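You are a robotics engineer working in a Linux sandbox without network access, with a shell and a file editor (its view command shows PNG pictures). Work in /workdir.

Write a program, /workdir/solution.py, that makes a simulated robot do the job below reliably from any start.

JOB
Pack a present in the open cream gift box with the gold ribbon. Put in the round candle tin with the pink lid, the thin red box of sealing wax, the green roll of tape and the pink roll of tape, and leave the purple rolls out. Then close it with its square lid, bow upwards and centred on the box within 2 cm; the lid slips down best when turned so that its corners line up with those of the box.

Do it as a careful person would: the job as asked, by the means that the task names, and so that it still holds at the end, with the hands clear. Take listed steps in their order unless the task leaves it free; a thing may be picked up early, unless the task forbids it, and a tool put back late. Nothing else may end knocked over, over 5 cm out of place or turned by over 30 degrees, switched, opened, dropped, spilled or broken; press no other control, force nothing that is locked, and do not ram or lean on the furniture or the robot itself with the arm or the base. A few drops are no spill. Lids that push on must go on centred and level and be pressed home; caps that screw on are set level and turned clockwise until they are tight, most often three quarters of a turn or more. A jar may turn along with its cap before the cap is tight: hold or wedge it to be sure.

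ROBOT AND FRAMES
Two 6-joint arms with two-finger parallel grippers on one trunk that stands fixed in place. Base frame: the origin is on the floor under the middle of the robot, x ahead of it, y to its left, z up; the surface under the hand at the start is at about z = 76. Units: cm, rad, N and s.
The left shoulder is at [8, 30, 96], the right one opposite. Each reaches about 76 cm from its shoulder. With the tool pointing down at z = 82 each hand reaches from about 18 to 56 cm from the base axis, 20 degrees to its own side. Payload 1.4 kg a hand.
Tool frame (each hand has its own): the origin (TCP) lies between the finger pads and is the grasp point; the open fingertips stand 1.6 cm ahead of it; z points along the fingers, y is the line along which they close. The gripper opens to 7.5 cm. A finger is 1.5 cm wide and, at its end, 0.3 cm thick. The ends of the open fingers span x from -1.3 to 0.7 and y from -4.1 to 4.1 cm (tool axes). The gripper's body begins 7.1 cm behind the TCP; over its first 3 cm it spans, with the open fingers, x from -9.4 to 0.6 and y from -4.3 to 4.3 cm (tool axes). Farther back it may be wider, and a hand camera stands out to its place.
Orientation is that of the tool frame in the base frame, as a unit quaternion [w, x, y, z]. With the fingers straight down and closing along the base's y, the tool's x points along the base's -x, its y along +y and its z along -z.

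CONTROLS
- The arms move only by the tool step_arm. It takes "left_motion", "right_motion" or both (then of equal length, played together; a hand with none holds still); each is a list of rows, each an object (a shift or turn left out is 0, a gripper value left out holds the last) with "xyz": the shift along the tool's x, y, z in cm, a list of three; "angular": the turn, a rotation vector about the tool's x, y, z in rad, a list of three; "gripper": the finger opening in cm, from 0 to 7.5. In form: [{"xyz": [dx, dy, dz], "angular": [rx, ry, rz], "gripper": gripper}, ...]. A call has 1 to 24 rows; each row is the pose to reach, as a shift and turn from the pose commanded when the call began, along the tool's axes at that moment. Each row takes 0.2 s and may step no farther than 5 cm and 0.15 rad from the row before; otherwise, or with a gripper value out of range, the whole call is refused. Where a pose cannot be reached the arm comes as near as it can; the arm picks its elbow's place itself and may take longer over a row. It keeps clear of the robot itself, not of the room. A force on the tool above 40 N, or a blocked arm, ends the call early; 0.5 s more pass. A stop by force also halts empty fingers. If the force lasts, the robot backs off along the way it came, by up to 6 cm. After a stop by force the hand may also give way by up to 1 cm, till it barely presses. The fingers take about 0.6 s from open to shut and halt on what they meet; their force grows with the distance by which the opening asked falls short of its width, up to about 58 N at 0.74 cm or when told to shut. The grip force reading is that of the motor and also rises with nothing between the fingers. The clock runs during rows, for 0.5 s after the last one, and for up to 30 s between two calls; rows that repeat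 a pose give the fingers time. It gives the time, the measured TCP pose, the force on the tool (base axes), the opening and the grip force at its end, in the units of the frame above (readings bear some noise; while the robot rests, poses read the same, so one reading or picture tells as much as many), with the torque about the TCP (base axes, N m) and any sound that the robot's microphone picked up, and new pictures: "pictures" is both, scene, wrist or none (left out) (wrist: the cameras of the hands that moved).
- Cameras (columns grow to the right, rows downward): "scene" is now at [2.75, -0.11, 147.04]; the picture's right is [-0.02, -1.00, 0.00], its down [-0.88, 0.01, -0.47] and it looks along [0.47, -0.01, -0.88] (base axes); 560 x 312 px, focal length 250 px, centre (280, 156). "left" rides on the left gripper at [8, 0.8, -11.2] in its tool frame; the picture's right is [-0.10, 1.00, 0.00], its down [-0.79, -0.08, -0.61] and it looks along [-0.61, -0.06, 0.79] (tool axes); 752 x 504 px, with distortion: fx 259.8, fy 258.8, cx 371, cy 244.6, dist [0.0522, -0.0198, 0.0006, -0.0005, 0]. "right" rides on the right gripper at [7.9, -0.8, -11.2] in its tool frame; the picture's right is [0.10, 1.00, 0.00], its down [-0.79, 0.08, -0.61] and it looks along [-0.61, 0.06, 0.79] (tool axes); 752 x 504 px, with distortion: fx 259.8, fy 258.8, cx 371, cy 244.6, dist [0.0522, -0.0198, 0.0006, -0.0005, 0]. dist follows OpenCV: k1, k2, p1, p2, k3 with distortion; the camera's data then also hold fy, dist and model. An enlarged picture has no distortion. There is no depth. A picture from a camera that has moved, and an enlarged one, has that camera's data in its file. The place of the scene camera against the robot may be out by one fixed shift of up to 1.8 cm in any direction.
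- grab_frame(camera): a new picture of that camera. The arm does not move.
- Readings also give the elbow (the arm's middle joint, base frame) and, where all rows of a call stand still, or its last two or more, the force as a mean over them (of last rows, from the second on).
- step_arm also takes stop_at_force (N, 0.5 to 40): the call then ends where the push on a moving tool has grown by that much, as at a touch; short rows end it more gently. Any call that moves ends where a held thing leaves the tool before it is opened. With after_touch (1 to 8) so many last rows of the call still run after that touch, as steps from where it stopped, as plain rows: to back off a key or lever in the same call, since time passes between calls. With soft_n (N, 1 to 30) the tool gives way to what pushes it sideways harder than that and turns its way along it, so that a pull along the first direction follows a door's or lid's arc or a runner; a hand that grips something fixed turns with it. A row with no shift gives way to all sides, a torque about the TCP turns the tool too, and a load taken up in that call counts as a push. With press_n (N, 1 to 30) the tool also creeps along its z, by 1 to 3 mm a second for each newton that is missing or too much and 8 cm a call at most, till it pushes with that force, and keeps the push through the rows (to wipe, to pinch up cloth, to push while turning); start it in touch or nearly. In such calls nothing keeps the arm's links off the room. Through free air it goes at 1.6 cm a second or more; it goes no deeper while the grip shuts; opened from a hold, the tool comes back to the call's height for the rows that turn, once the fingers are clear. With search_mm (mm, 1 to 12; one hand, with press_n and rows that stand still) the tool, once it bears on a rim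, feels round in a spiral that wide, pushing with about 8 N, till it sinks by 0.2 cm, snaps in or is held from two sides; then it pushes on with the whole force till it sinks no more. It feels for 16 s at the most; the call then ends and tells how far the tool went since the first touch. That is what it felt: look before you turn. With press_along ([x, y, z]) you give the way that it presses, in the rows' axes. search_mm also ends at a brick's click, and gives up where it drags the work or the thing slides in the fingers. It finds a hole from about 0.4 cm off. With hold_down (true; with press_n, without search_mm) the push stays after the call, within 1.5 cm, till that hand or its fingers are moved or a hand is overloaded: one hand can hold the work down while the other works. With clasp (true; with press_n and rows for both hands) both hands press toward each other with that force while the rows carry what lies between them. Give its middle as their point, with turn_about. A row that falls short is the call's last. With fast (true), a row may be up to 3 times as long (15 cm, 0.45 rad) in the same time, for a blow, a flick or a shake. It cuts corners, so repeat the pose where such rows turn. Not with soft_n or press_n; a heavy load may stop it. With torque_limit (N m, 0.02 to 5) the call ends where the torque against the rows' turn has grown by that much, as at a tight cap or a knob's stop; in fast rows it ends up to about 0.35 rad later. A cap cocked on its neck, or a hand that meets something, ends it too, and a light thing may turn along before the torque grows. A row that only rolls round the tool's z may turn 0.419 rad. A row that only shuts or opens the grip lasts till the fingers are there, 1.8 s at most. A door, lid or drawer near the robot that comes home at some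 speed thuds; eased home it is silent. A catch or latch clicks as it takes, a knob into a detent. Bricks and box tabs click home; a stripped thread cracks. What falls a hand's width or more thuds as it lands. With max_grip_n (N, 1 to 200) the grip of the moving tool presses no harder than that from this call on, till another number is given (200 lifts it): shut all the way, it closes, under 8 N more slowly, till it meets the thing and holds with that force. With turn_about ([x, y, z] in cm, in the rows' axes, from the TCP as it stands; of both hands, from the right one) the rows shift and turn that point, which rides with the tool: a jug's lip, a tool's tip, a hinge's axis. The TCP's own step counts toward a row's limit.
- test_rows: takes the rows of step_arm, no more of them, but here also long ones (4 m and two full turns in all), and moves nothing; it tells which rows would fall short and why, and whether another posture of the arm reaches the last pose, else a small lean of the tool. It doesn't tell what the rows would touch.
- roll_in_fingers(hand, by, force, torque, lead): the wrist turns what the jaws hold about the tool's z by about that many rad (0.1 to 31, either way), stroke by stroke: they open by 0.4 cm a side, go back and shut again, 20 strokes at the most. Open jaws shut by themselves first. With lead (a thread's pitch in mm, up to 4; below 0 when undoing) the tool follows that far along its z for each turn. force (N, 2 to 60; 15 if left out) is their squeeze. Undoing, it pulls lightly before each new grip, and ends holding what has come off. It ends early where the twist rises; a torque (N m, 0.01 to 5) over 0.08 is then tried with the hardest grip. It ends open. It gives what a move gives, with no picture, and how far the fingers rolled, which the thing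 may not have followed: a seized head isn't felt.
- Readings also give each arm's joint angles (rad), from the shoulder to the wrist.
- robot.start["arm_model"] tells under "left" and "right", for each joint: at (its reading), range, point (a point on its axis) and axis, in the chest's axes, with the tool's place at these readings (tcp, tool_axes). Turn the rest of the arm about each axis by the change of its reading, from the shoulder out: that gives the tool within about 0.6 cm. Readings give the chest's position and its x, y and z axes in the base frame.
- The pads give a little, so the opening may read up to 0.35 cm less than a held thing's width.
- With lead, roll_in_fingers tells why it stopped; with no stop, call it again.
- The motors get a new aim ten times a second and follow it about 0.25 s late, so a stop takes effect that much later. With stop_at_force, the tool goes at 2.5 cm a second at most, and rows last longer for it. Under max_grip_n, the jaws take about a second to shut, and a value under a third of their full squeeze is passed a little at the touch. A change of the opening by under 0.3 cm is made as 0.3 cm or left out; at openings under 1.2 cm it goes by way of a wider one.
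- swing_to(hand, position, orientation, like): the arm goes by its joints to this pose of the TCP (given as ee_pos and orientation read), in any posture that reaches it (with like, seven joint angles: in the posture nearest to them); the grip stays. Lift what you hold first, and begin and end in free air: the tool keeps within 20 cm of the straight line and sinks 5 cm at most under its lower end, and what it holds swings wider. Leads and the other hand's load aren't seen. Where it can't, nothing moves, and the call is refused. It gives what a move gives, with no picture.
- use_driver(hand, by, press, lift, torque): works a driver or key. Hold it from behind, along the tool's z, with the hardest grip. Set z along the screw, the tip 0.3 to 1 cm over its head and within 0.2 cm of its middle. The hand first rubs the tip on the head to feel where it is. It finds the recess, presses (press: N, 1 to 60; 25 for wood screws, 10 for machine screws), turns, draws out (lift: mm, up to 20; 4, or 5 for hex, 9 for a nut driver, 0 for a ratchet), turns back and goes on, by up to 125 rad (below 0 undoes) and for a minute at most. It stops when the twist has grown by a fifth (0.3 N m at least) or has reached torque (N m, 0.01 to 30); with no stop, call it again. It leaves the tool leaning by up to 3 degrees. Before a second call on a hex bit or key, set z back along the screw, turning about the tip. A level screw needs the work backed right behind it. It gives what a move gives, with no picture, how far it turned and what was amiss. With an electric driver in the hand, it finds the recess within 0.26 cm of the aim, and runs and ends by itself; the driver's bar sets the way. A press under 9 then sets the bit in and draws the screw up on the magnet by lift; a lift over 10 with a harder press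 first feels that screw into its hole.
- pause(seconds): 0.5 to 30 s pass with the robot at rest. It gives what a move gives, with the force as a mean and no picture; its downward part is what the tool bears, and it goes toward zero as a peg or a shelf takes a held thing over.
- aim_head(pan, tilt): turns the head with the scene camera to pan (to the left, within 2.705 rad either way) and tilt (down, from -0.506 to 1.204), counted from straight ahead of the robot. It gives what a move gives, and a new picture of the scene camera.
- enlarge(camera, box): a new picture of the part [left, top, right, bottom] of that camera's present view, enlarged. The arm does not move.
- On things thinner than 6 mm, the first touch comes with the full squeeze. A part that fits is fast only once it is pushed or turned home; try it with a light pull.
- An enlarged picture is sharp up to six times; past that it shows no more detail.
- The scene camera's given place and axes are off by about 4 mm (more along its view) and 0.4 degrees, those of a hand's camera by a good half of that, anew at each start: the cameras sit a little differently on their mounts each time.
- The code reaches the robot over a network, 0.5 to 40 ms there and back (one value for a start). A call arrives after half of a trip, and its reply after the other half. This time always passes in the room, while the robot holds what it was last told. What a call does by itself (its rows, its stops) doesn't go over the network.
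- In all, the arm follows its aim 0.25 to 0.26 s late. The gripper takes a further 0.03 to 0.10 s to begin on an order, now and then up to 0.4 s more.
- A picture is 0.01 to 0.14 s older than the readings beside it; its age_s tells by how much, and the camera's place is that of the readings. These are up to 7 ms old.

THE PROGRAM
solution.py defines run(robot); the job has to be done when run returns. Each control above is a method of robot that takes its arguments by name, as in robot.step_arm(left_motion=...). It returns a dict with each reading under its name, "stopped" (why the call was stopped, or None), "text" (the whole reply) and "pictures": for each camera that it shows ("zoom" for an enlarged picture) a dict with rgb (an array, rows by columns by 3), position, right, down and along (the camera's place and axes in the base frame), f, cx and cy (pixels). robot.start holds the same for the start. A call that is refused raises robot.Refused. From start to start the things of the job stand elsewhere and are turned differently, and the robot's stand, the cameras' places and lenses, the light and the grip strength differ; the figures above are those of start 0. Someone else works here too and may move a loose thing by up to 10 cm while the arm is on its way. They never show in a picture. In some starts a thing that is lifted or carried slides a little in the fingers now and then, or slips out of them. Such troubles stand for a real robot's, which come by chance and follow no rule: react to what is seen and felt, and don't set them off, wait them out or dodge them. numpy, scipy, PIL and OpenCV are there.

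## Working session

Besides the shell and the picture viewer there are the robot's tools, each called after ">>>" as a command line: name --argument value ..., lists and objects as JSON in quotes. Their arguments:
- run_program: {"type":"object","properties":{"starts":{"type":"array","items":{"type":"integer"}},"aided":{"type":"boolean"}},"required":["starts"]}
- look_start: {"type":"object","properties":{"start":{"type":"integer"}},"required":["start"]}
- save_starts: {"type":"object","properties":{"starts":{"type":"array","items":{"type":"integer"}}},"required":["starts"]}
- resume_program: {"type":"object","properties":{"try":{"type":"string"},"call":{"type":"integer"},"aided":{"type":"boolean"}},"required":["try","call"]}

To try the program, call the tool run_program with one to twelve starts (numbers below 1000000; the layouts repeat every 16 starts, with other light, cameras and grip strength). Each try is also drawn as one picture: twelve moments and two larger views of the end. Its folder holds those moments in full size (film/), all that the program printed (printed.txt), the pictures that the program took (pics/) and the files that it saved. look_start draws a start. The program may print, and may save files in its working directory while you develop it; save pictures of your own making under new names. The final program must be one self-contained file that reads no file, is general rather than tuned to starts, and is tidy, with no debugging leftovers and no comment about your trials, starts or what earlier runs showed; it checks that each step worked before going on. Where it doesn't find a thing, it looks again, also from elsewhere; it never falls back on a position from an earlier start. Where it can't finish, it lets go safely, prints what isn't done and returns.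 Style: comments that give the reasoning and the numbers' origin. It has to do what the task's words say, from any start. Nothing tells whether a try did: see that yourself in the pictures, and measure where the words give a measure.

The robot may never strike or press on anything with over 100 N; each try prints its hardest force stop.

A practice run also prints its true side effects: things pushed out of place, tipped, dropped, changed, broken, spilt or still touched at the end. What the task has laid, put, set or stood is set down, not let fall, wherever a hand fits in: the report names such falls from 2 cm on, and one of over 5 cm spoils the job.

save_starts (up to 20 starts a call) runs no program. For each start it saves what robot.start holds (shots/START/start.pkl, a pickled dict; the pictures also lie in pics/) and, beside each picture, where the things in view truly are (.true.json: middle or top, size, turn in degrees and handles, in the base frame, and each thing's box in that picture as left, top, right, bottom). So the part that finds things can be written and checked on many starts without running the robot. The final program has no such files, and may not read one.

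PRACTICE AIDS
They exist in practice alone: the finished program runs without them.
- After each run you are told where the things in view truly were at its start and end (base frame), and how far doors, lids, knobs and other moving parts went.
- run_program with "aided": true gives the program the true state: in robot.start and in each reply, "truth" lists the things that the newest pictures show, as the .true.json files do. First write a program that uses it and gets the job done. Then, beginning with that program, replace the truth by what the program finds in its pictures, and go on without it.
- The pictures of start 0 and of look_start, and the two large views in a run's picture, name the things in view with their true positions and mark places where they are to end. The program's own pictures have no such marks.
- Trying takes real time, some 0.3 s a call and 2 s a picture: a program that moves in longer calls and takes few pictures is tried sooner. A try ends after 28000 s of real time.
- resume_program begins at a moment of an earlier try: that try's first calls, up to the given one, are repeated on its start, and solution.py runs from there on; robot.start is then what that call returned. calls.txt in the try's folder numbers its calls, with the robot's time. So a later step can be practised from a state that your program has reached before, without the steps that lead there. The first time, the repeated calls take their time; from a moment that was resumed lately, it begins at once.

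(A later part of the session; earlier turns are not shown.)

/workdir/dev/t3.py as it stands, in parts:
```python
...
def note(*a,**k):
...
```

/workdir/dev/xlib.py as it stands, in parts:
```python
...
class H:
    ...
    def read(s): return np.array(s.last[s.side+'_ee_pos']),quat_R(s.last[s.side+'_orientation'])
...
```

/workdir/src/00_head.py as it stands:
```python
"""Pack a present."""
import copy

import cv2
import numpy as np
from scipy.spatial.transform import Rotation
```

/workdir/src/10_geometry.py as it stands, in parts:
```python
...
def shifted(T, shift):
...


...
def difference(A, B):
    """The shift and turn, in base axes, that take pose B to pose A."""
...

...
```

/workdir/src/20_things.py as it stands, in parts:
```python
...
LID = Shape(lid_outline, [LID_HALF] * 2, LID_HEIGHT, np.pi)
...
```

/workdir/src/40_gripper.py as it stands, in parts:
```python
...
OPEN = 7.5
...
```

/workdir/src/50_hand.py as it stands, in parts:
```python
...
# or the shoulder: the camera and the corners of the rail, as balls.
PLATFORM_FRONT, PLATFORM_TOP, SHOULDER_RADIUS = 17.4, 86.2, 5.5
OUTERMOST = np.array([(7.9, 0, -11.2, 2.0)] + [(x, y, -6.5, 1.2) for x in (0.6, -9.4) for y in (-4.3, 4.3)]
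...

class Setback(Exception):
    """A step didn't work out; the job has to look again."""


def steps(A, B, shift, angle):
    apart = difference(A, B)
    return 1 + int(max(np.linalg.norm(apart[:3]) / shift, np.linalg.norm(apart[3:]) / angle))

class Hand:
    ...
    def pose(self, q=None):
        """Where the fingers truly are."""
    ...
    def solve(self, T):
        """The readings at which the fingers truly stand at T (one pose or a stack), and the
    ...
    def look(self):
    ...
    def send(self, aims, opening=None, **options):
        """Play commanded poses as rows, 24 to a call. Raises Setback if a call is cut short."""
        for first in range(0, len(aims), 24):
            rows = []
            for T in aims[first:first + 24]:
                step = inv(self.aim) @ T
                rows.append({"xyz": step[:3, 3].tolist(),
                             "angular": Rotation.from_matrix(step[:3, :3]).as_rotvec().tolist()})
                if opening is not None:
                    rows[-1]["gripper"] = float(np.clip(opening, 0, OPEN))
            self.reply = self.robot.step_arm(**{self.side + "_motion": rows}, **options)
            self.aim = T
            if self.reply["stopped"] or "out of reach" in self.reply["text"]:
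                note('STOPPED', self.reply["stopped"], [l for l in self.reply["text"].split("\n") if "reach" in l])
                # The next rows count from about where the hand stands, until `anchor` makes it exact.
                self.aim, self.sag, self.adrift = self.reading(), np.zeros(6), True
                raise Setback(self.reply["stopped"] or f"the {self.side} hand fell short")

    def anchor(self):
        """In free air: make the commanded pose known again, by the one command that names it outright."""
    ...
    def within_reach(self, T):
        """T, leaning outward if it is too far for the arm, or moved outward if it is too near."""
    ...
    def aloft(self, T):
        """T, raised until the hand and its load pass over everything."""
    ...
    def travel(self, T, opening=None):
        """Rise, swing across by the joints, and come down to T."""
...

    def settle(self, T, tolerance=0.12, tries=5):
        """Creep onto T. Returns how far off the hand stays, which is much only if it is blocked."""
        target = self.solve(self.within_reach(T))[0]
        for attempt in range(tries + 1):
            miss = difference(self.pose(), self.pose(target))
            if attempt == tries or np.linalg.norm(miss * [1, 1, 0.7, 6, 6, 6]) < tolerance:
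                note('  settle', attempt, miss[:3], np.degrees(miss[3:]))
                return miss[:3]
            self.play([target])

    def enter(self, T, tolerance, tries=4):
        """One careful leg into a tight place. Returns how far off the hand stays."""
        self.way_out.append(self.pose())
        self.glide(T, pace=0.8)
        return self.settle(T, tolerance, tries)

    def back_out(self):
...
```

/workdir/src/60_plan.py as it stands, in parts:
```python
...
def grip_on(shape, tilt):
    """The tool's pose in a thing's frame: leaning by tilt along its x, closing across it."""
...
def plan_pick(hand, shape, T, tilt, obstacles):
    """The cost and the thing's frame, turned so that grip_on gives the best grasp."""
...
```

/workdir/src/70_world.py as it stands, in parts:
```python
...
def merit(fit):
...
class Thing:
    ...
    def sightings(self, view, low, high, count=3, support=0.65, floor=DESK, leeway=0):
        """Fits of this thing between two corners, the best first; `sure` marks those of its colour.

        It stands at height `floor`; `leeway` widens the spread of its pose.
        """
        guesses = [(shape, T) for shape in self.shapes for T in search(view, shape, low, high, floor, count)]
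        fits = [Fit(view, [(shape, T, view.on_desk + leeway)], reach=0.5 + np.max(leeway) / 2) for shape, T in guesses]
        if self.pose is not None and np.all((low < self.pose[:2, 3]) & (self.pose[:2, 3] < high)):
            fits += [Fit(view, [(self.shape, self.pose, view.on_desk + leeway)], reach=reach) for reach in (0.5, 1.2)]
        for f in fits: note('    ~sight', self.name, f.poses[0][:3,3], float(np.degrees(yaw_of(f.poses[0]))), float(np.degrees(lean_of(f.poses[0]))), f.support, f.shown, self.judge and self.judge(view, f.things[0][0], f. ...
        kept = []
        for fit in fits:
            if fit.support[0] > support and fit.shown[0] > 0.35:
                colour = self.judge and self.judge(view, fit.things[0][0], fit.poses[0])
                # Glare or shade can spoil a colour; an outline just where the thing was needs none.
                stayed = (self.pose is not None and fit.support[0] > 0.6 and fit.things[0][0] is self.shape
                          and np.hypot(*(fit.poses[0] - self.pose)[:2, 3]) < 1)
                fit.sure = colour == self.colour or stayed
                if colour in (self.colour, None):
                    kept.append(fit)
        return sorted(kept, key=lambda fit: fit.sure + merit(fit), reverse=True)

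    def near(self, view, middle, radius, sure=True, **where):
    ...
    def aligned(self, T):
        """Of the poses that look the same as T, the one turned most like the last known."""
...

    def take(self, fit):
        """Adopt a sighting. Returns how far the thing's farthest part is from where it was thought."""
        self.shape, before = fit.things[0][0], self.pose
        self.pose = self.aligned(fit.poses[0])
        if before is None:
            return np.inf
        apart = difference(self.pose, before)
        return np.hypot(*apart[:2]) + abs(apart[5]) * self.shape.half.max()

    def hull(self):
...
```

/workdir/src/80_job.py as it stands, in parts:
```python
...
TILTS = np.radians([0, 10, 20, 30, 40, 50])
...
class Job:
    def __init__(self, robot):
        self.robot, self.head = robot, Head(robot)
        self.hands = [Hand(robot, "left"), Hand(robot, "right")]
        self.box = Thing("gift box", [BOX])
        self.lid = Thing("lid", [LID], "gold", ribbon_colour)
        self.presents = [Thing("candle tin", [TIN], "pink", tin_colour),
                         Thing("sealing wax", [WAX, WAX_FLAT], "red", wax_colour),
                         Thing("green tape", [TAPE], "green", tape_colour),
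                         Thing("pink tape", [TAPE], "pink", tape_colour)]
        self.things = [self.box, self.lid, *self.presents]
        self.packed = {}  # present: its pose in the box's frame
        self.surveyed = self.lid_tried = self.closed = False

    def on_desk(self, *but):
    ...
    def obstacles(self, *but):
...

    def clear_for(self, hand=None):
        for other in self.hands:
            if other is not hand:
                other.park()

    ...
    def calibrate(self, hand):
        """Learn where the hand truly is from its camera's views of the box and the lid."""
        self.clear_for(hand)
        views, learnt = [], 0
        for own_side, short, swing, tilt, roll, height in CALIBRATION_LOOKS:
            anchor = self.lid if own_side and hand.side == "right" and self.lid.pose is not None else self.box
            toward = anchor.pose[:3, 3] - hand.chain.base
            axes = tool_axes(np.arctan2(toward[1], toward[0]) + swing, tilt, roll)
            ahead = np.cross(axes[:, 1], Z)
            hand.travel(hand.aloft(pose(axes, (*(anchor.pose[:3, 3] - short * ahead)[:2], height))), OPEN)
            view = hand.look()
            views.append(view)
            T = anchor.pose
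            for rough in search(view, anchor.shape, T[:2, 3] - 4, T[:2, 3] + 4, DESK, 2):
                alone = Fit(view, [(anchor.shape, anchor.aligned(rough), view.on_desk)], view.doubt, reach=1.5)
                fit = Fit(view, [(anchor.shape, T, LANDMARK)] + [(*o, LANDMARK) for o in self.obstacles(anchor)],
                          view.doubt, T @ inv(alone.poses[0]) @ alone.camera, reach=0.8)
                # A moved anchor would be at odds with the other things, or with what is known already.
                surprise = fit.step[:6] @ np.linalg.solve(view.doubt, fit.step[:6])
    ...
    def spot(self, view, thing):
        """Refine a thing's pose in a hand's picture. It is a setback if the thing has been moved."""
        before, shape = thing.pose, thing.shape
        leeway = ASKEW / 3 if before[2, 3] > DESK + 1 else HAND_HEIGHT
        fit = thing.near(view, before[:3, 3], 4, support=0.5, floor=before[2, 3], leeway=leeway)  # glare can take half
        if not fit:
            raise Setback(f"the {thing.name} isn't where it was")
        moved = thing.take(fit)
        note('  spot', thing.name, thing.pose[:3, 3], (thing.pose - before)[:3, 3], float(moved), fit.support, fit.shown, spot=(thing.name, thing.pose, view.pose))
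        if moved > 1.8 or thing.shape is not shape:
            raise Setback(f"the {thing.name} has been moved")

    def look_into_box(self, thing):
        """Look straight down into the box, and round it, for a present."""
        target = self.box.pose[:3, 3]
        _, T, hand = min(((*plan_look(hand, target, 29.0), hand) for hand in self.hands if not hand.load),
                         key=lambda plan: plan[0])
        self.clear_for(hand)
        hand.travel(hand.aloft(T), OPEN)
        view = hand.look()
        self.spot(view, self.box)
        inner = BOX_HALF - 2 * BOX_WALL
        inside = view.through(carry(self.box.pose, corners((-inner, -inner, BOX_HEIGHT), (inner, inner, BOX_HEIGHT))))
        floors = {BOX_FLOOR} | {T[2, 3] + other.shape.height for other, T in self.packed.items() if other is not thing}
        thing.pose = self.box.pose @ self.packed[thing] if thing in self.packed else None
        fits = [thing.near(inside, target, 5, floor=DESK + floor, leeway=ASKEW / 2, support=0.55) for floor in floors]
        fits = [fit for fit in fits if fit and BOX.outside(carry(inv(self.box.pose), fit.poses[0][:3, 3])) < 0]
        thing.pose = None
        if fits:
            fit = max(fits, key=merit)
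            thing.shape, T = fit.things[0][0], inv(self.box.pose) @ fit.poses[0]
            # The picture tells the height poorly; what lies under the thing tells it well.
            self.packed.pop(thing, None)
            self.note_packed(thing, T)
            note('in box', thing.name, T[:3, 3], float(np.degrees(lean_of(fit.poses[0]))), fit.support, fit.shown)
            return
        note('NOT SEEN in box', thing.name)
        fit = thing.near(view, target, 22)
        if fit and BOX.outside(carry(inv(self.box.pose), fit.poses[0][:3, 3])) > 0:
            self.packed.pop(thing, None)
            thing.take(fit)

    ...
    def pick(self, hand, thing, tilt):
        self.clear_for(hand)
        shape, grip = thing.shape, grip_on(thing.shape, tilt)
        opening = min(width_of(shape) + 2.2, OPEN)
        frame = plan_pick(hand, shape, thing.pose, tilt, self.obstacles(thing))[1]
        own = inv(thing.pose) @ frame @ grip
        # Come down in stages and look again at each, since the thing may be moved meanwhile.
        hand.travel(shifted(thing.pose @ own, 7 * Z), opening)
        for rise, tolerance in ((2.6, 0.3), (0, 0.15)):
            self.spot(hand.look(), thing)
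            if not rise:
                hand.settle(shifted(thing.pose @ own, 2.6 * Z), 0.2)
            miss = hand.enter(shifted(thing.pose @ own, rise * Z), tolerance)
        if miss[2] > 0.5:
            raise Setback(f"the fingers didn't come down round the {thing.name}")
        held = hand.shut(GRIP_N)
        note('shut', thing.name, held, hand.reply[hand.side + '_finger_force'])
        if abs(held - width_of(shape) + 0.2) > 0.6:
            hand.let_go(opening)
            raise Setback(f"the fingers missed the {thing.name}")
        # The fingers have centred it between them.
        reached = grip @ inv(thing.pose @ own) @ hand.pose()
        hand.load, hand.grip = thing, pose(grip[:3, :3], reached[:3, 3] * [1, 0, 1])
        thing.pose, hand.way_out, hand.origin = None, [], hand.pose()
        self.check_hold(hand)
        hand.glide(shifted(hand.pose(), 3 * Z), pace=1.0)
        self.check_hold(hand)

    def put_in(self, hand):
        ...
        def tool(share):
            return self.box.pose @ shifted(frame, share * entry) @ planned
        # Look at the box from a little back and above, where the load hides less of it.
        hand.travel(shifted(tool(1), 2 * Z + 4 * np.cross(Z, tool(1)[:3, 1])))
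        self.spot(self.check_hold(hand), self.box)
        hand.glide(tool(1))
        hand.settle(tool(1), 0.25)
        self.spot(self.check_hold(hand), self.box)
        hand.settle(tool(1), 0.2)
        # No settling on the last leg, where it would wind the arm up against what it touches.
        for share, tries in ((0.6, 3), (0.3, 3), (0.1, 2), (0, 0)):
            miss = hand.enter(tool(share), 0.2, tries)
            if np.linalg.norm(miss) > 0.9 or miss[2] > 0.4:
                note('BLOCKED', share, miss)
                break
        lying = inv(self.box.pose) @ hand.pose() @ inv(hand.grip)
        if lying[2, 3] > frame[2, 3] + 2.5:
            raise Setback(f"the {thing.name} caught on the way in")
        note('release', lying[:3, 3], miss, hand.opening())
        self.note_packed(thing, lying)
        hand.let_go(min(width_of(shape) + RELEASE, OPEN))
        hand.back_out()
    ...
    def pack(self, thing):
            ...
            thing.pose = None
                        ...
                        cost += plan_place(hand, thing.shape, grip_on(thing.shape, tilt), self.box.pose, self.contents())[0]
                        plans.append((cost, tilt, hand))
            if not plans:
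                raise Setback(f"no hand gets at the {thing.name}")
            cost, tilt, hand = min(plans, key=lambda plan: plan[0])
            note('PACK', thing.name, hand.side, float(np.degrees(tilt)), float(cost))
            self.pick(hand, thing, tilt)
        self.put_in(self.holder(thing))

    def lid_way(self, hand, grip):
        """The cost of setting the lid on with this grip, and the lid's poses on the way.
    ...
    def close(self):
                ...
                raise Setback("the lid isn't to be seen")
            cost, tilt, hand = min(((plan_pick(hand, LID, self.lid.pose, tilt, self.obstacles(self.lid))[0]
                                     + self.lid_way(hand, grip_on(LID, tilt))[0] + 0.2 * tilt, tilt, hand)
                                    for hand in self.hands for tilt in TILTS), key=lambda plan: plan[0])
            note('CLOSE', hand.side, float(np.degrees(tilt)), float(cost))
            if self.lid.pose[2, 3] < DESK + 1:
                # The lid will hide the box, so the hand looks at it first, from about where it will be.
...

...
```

View /tmp/a.png

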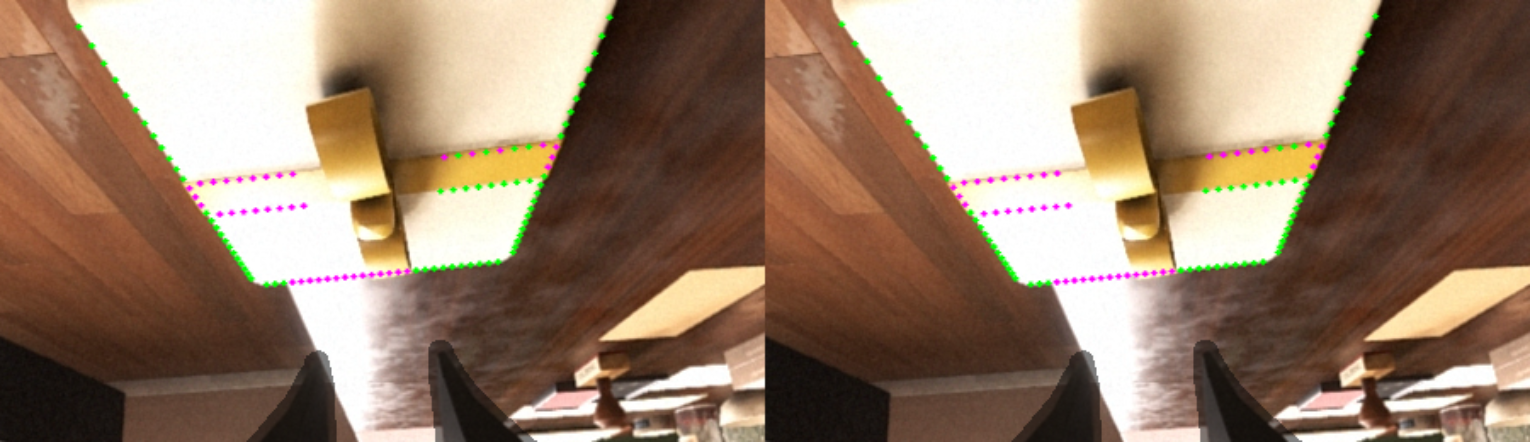

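```bash
cd /workdir && python3 - <<'E'
import re
def sub(f,a,b):
    s=open(f).read(); assert s.count(a)==1,(f,a,s.count(a)); open(f,'w').write(s.replace(a,b))
w='src/70_world.py'
sub(w,'''                stayed = (self.pose is not None and fit.support[0] > 0.6 and fit.things[0][0] is self.shape
                          and np.hypot(*(fit.poses[0] - self.pose)[:2, 3]) < 1)
                fit.sure = colour == self.colour or stayed
                if colour in (self.colour, None):
                    kept.append(fit)
        return sorted(kept, key=lambda fit: fit.sure + merit(fit), reverse=True)
''','''                stayed = self.moved(fit) < 1.2
                fit.sure = colour == self.colour or stayed and fit.support[0] > 0.6
                if colour in (self.colour, None):
                    kept.append((fit.sure + merit(fit) + 0.15 * stayed, fit))
        return [fit for _, fit in sorted(kept, key=lambda entry: -entry[0])]
''')
sub(w,'''    def take(self, fit):
        """Adopt a sighting. Returns how far the thing's farthest part is from where it was thought."""
        self.shape, before = fit.things[0][0], self.pose
        self.pose = self.aligned(fit.poses[0])
        if before is None:
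            return np.inf
        apart = difference(self.pose, before)
        return np.hypot(*apart[:2]) + abs(apart[5]) * self.shape.half.max()
''','''    def moved(self, fit):
        """How far a sighting puts the thing's farthest part from where it was thought to be."""
        if self.pose is None or fit.things[0][0] is not self.shape:
            return np.inf
        apart = difference(self.aligned(fit.poses[0]), self.pose)
        return np.hypot(*apart[:2]) + abs(apart[5]) * self.shape.half.max()

    def take(self, fit):
        self.shape = fit.things[0][0]
        self.pose = self.aligned(fit.poses[0])
''')
h='src/50_hand.py'
sub(h,'17.4, 86.2, 5.5','17.4, 86.2, 7.0')
sub(h,'''    def settle(self, T, tolerance=0.12, tries=5):
        """Creep onto T. Returns how far off the hand stays, which is much only if it is blocked."""
        target = self.solve(self.within_reach(T))[0]
        for attempt in range(tries + 1):
''','''    def settle(self, T, tolerance=0.12, tries=5, sink=0.0):
        """Creep onto T. Returns how far off the hand stays, which is much only if it is blocked.

        It may stay up to `sink` too low: on a way down, rising again would only take up the
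        joints' slack the wrong way.
        """
        for attempt in range(tries + 1):
            low = np.clip(self.pose()[2, 3] - T[2, 3], -sink, 0)
            target = self.solve(self.within_reach(shifted(T, low * Z)))[0]
''')
sub(h,'''    def enter(self, T, tolerance, tries=4):''','''    def enter(self, T, tolerance, tries=4, sink=0.0):''')
sub(h,'''        return self.settle(T, tolerance, tries)
''','''        return self.settle(T, tolerance, tries, sink)
''')
sub(h,'''class Setback(Exception):
    """A step didn't work out; the job has to look again."""
''','''class Setback(Exception):
    """A step didn't work out; the job has to look again."""


class ShortFall(Setback):
    """The arm couldn't take a pose, though it met nothing."""
''')
sub(h,'''                raise Setback(self.reply["stopped"] or f"the {self.side} hand fell short")
''','''                if self.reply["stopped"]:
                    raise Setback(self.reply["stopped"])
                raise ShortFall(f"the {self.side} hand fell short")
''')
j='src/80_job.py'
sub(j,'''            hand.travel(hand.aloft(pose(axes, (*(anchor.pose[:3, 3] - short * ahead)[:2], height))), OPEN)
''','''            with contextlib.suppress(ShortFall):  # any pose will do, since the readings tell it
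                hand.travel(hand.aloft(pose(axes, (*(anchor.pose[:3, 3] - short * ahead)[:2], height))), OPEN)
''')
sub(j,'''        hand.travel(hand.aloft(T), OPEN)
        view = hand.look()
''','''        with contextlib.suppress(ShortFall):
            hand.travel(hand.aloft(T), OPEN)
        view = hand.look()
''')
sub(j,'''        before, shape = thing.pose, thing.shape
''','''        before = thing.pose
''')
sub(j,'''        moved = thing.take(fit)
''','''        moved = thing.moved(fit)
        thing.take(fit)
''')
sub(j,'''        if moved > 1.8 or thing.shape is not shape:''','''        if moved > 1.8:''')
sub(j,'''        for rise, tolerance in ((2.6, 0.3), (0, 0.15)):
            self.spot(hand.look(), thing)
            if not rise:
                hand.settle(shifted(thing.pose @ own, 2.6 * Z), 0.2)
            miss = hand.enter(shifted(thing.pose @ own, rise * Z), tolerance)
        if miss[2] > 0.5:
''','''        self.spot(hand.look(), thing)
        hand.enter(shifted(thing.pose @ own, 2.6 * Z), 0.3, sink=0.3)
        self.spot(hand.look(), thing)
        hand.settle(shifted(thing.pose @ own, 2.6 * Z), 0.2, sink=0.3)
        if hand.enter(thing.pose @ own, 0.15)[2] > 0.5:
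''')
sub(j,'''        # No settling on the last leg, where it would wind the arm up against what it touches.
        for share, tries in ((0.6, 3), (0.3, 3), (0.1, 2), (0, 0)):
            miss = hand.enter(tool(share), 0.2, tries)
            if np.linalg.norm(miss) > 0.9 or miss[2] > 0.4:
''','''        # Little settling on the last leg, where it would wind the arm up against what it touches.
        for share, tolerance, tries in ((0.6, 0.2, 3), (0.3, 0.2, 3), (0.1, 0.2, 2), (0, 0.45, 1)):
            miss = hand.enter(tool(share), tolerance, tries, sink=0.6)
            if np.linalg.norm(miss) > 1.0:  # friction alone holds the hand off by up to 0.7 cm
''')
sub(j,'''        self.surveyed = self.lid_tried = self.closed = False
''','''        self.grasps = []  # (thing, hand, tilt) of each grasp that was begun
        self.surveyed = self.lid_tried = self.closed = False
''')
sub(j,'''    def clear_for(self, hand=None):''','''    def choose(self, thing, plans):
        """The cheapest of the plans (cost, hand, tilt); one that came to nothing before costs more."""
        cost, hand, tilt = min(plans, key=lambda plan: plan[0] + 0.1 * self.grasps.count((thing, *plan[1:])))
        note('PACK', thing.name, hand.side, float(np.degrees(tilt)), float(cost))
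        self.grasps.append((thing, hand, tilt))
        return hand, tilt

    def clear_for(self, hand=None):''')
sub(j,'''                        plans.append((cost, tilt, hand))''','''                        plans.append((cost, hand, tilt))''')
sub(j,'''            cost, tilt, hand = min(plans, key=lambda plan: plan[0])
            note('PACK', thing.name, hand.side, float(np.degrees(tilt)), float(cost))
''','''            hand, tilt = self.choose(thing, plans)
''')
sub(j,'''            cost, tilt, hand = min(((plan_pick(hand, LID, self.lid.pose, tilt, self.obstacles(self.lid))[0]
                                     + self.lid_way(hand, grip_on(LID, tilt))[0] + 0.2 * tilt, tilt, hand)
                                    for hand in self.hands for tilt in TILTS), key=lambda plan: plan[0])
            note('CLOSE', hand.side, float(np.degrees(tilt)), float(cost))
''','''            hand, tilt = self.choose(self.lid, [
                (plan_pick(hand, LID, self.lid.pose, tilt, self.obstacles(self.lid))[0]
                 + self.lid_way(hand, grip_on(LID, tilt))[0] + 0.2 * tilt, hand, tilt)
                for hand in self.hands for tilt in TILTS])
''')
sub('src/00_head.py','import copy\n','import contextlib\nimport copy\n')
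E
dev/build.sh && cat dev/slide.py dev/end.py
```

```text
"""slide.py NNN: true in-hand shifts"""
exec(open('/workdir/dev/lib.py').read())
N={'candle tin':'rose tin lid','sealing wax':'sealing wax box','green tape':'washi tape roll','pink tape':'washi tape roll','lid':'box lid'}
H={'candle tin':1.4,'sealing wax':2.3,'green tape':.75,'pink tape':.75,'lid':2.6}
for d in sorted(glob.glob('/workdir/runs/'+sys.argv[1]+'*')):
    L=pickle.load(open(d+'/log.pkl','rb')); i=-1; last=None; out=[]
    for n,k,r in L:
        if n!='note':
            i+=1; rr=r; continue
        if 'hold' in k and rr.get('truth'):
            name,side,grip,_,tool,op=k['hold']; T=tool@inv(grip); c=carry(T,[0,0,H[name]])
            ts=[t for t in rr['truth'] if t['name']==N[name]]
            if not ts: continue
            t=min(ts,key=lambda t:np.linalg.norm(t['centre']-c)); e=np.array(t['centre'])-c
            if name!=last: e0=e; out.append('\n  '+name[:7])
            last=name; out.append('%d:%s%s'%(i,np.round((e-e0)@T[:3,:3],1).tolist(),'t%d'%t['tilt'] if t.get('tilt') else ''))
    print(d[-10:],' '.join(out).replace(', ',',').replace('-0.0','0').replace('0.0','0'))
print(t)
"""end.py NNN: one line a try, from the aided logs: where things truly ended"""
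exec(open('/workdir/dev/lib.py').read())
for d in sorted(glob.glob('/workdir/runs/'+sys.argv[1]+'*')):
    try: L=pickle.load(open(d+'/log.pkl','rb'))
    except Exception as e: print(d,e); continue
    out=[]; box=None
    for n,k,r in L:
        for t in r.get('truth') or []:
            if t['name']=='gift box': box=t
    for t in [r for n,k,r in L if r.get('truth')][-1]['truth']:
        if t['name']=='box lid': out.append('lid %s t%d'%(np.round(np.array(t['centre'])-box['centre'],1),t['tilt']))
    print(d[-10:],*out,open(d+'/printed.txt').read().strip().split('\n')[-1][:60])
```

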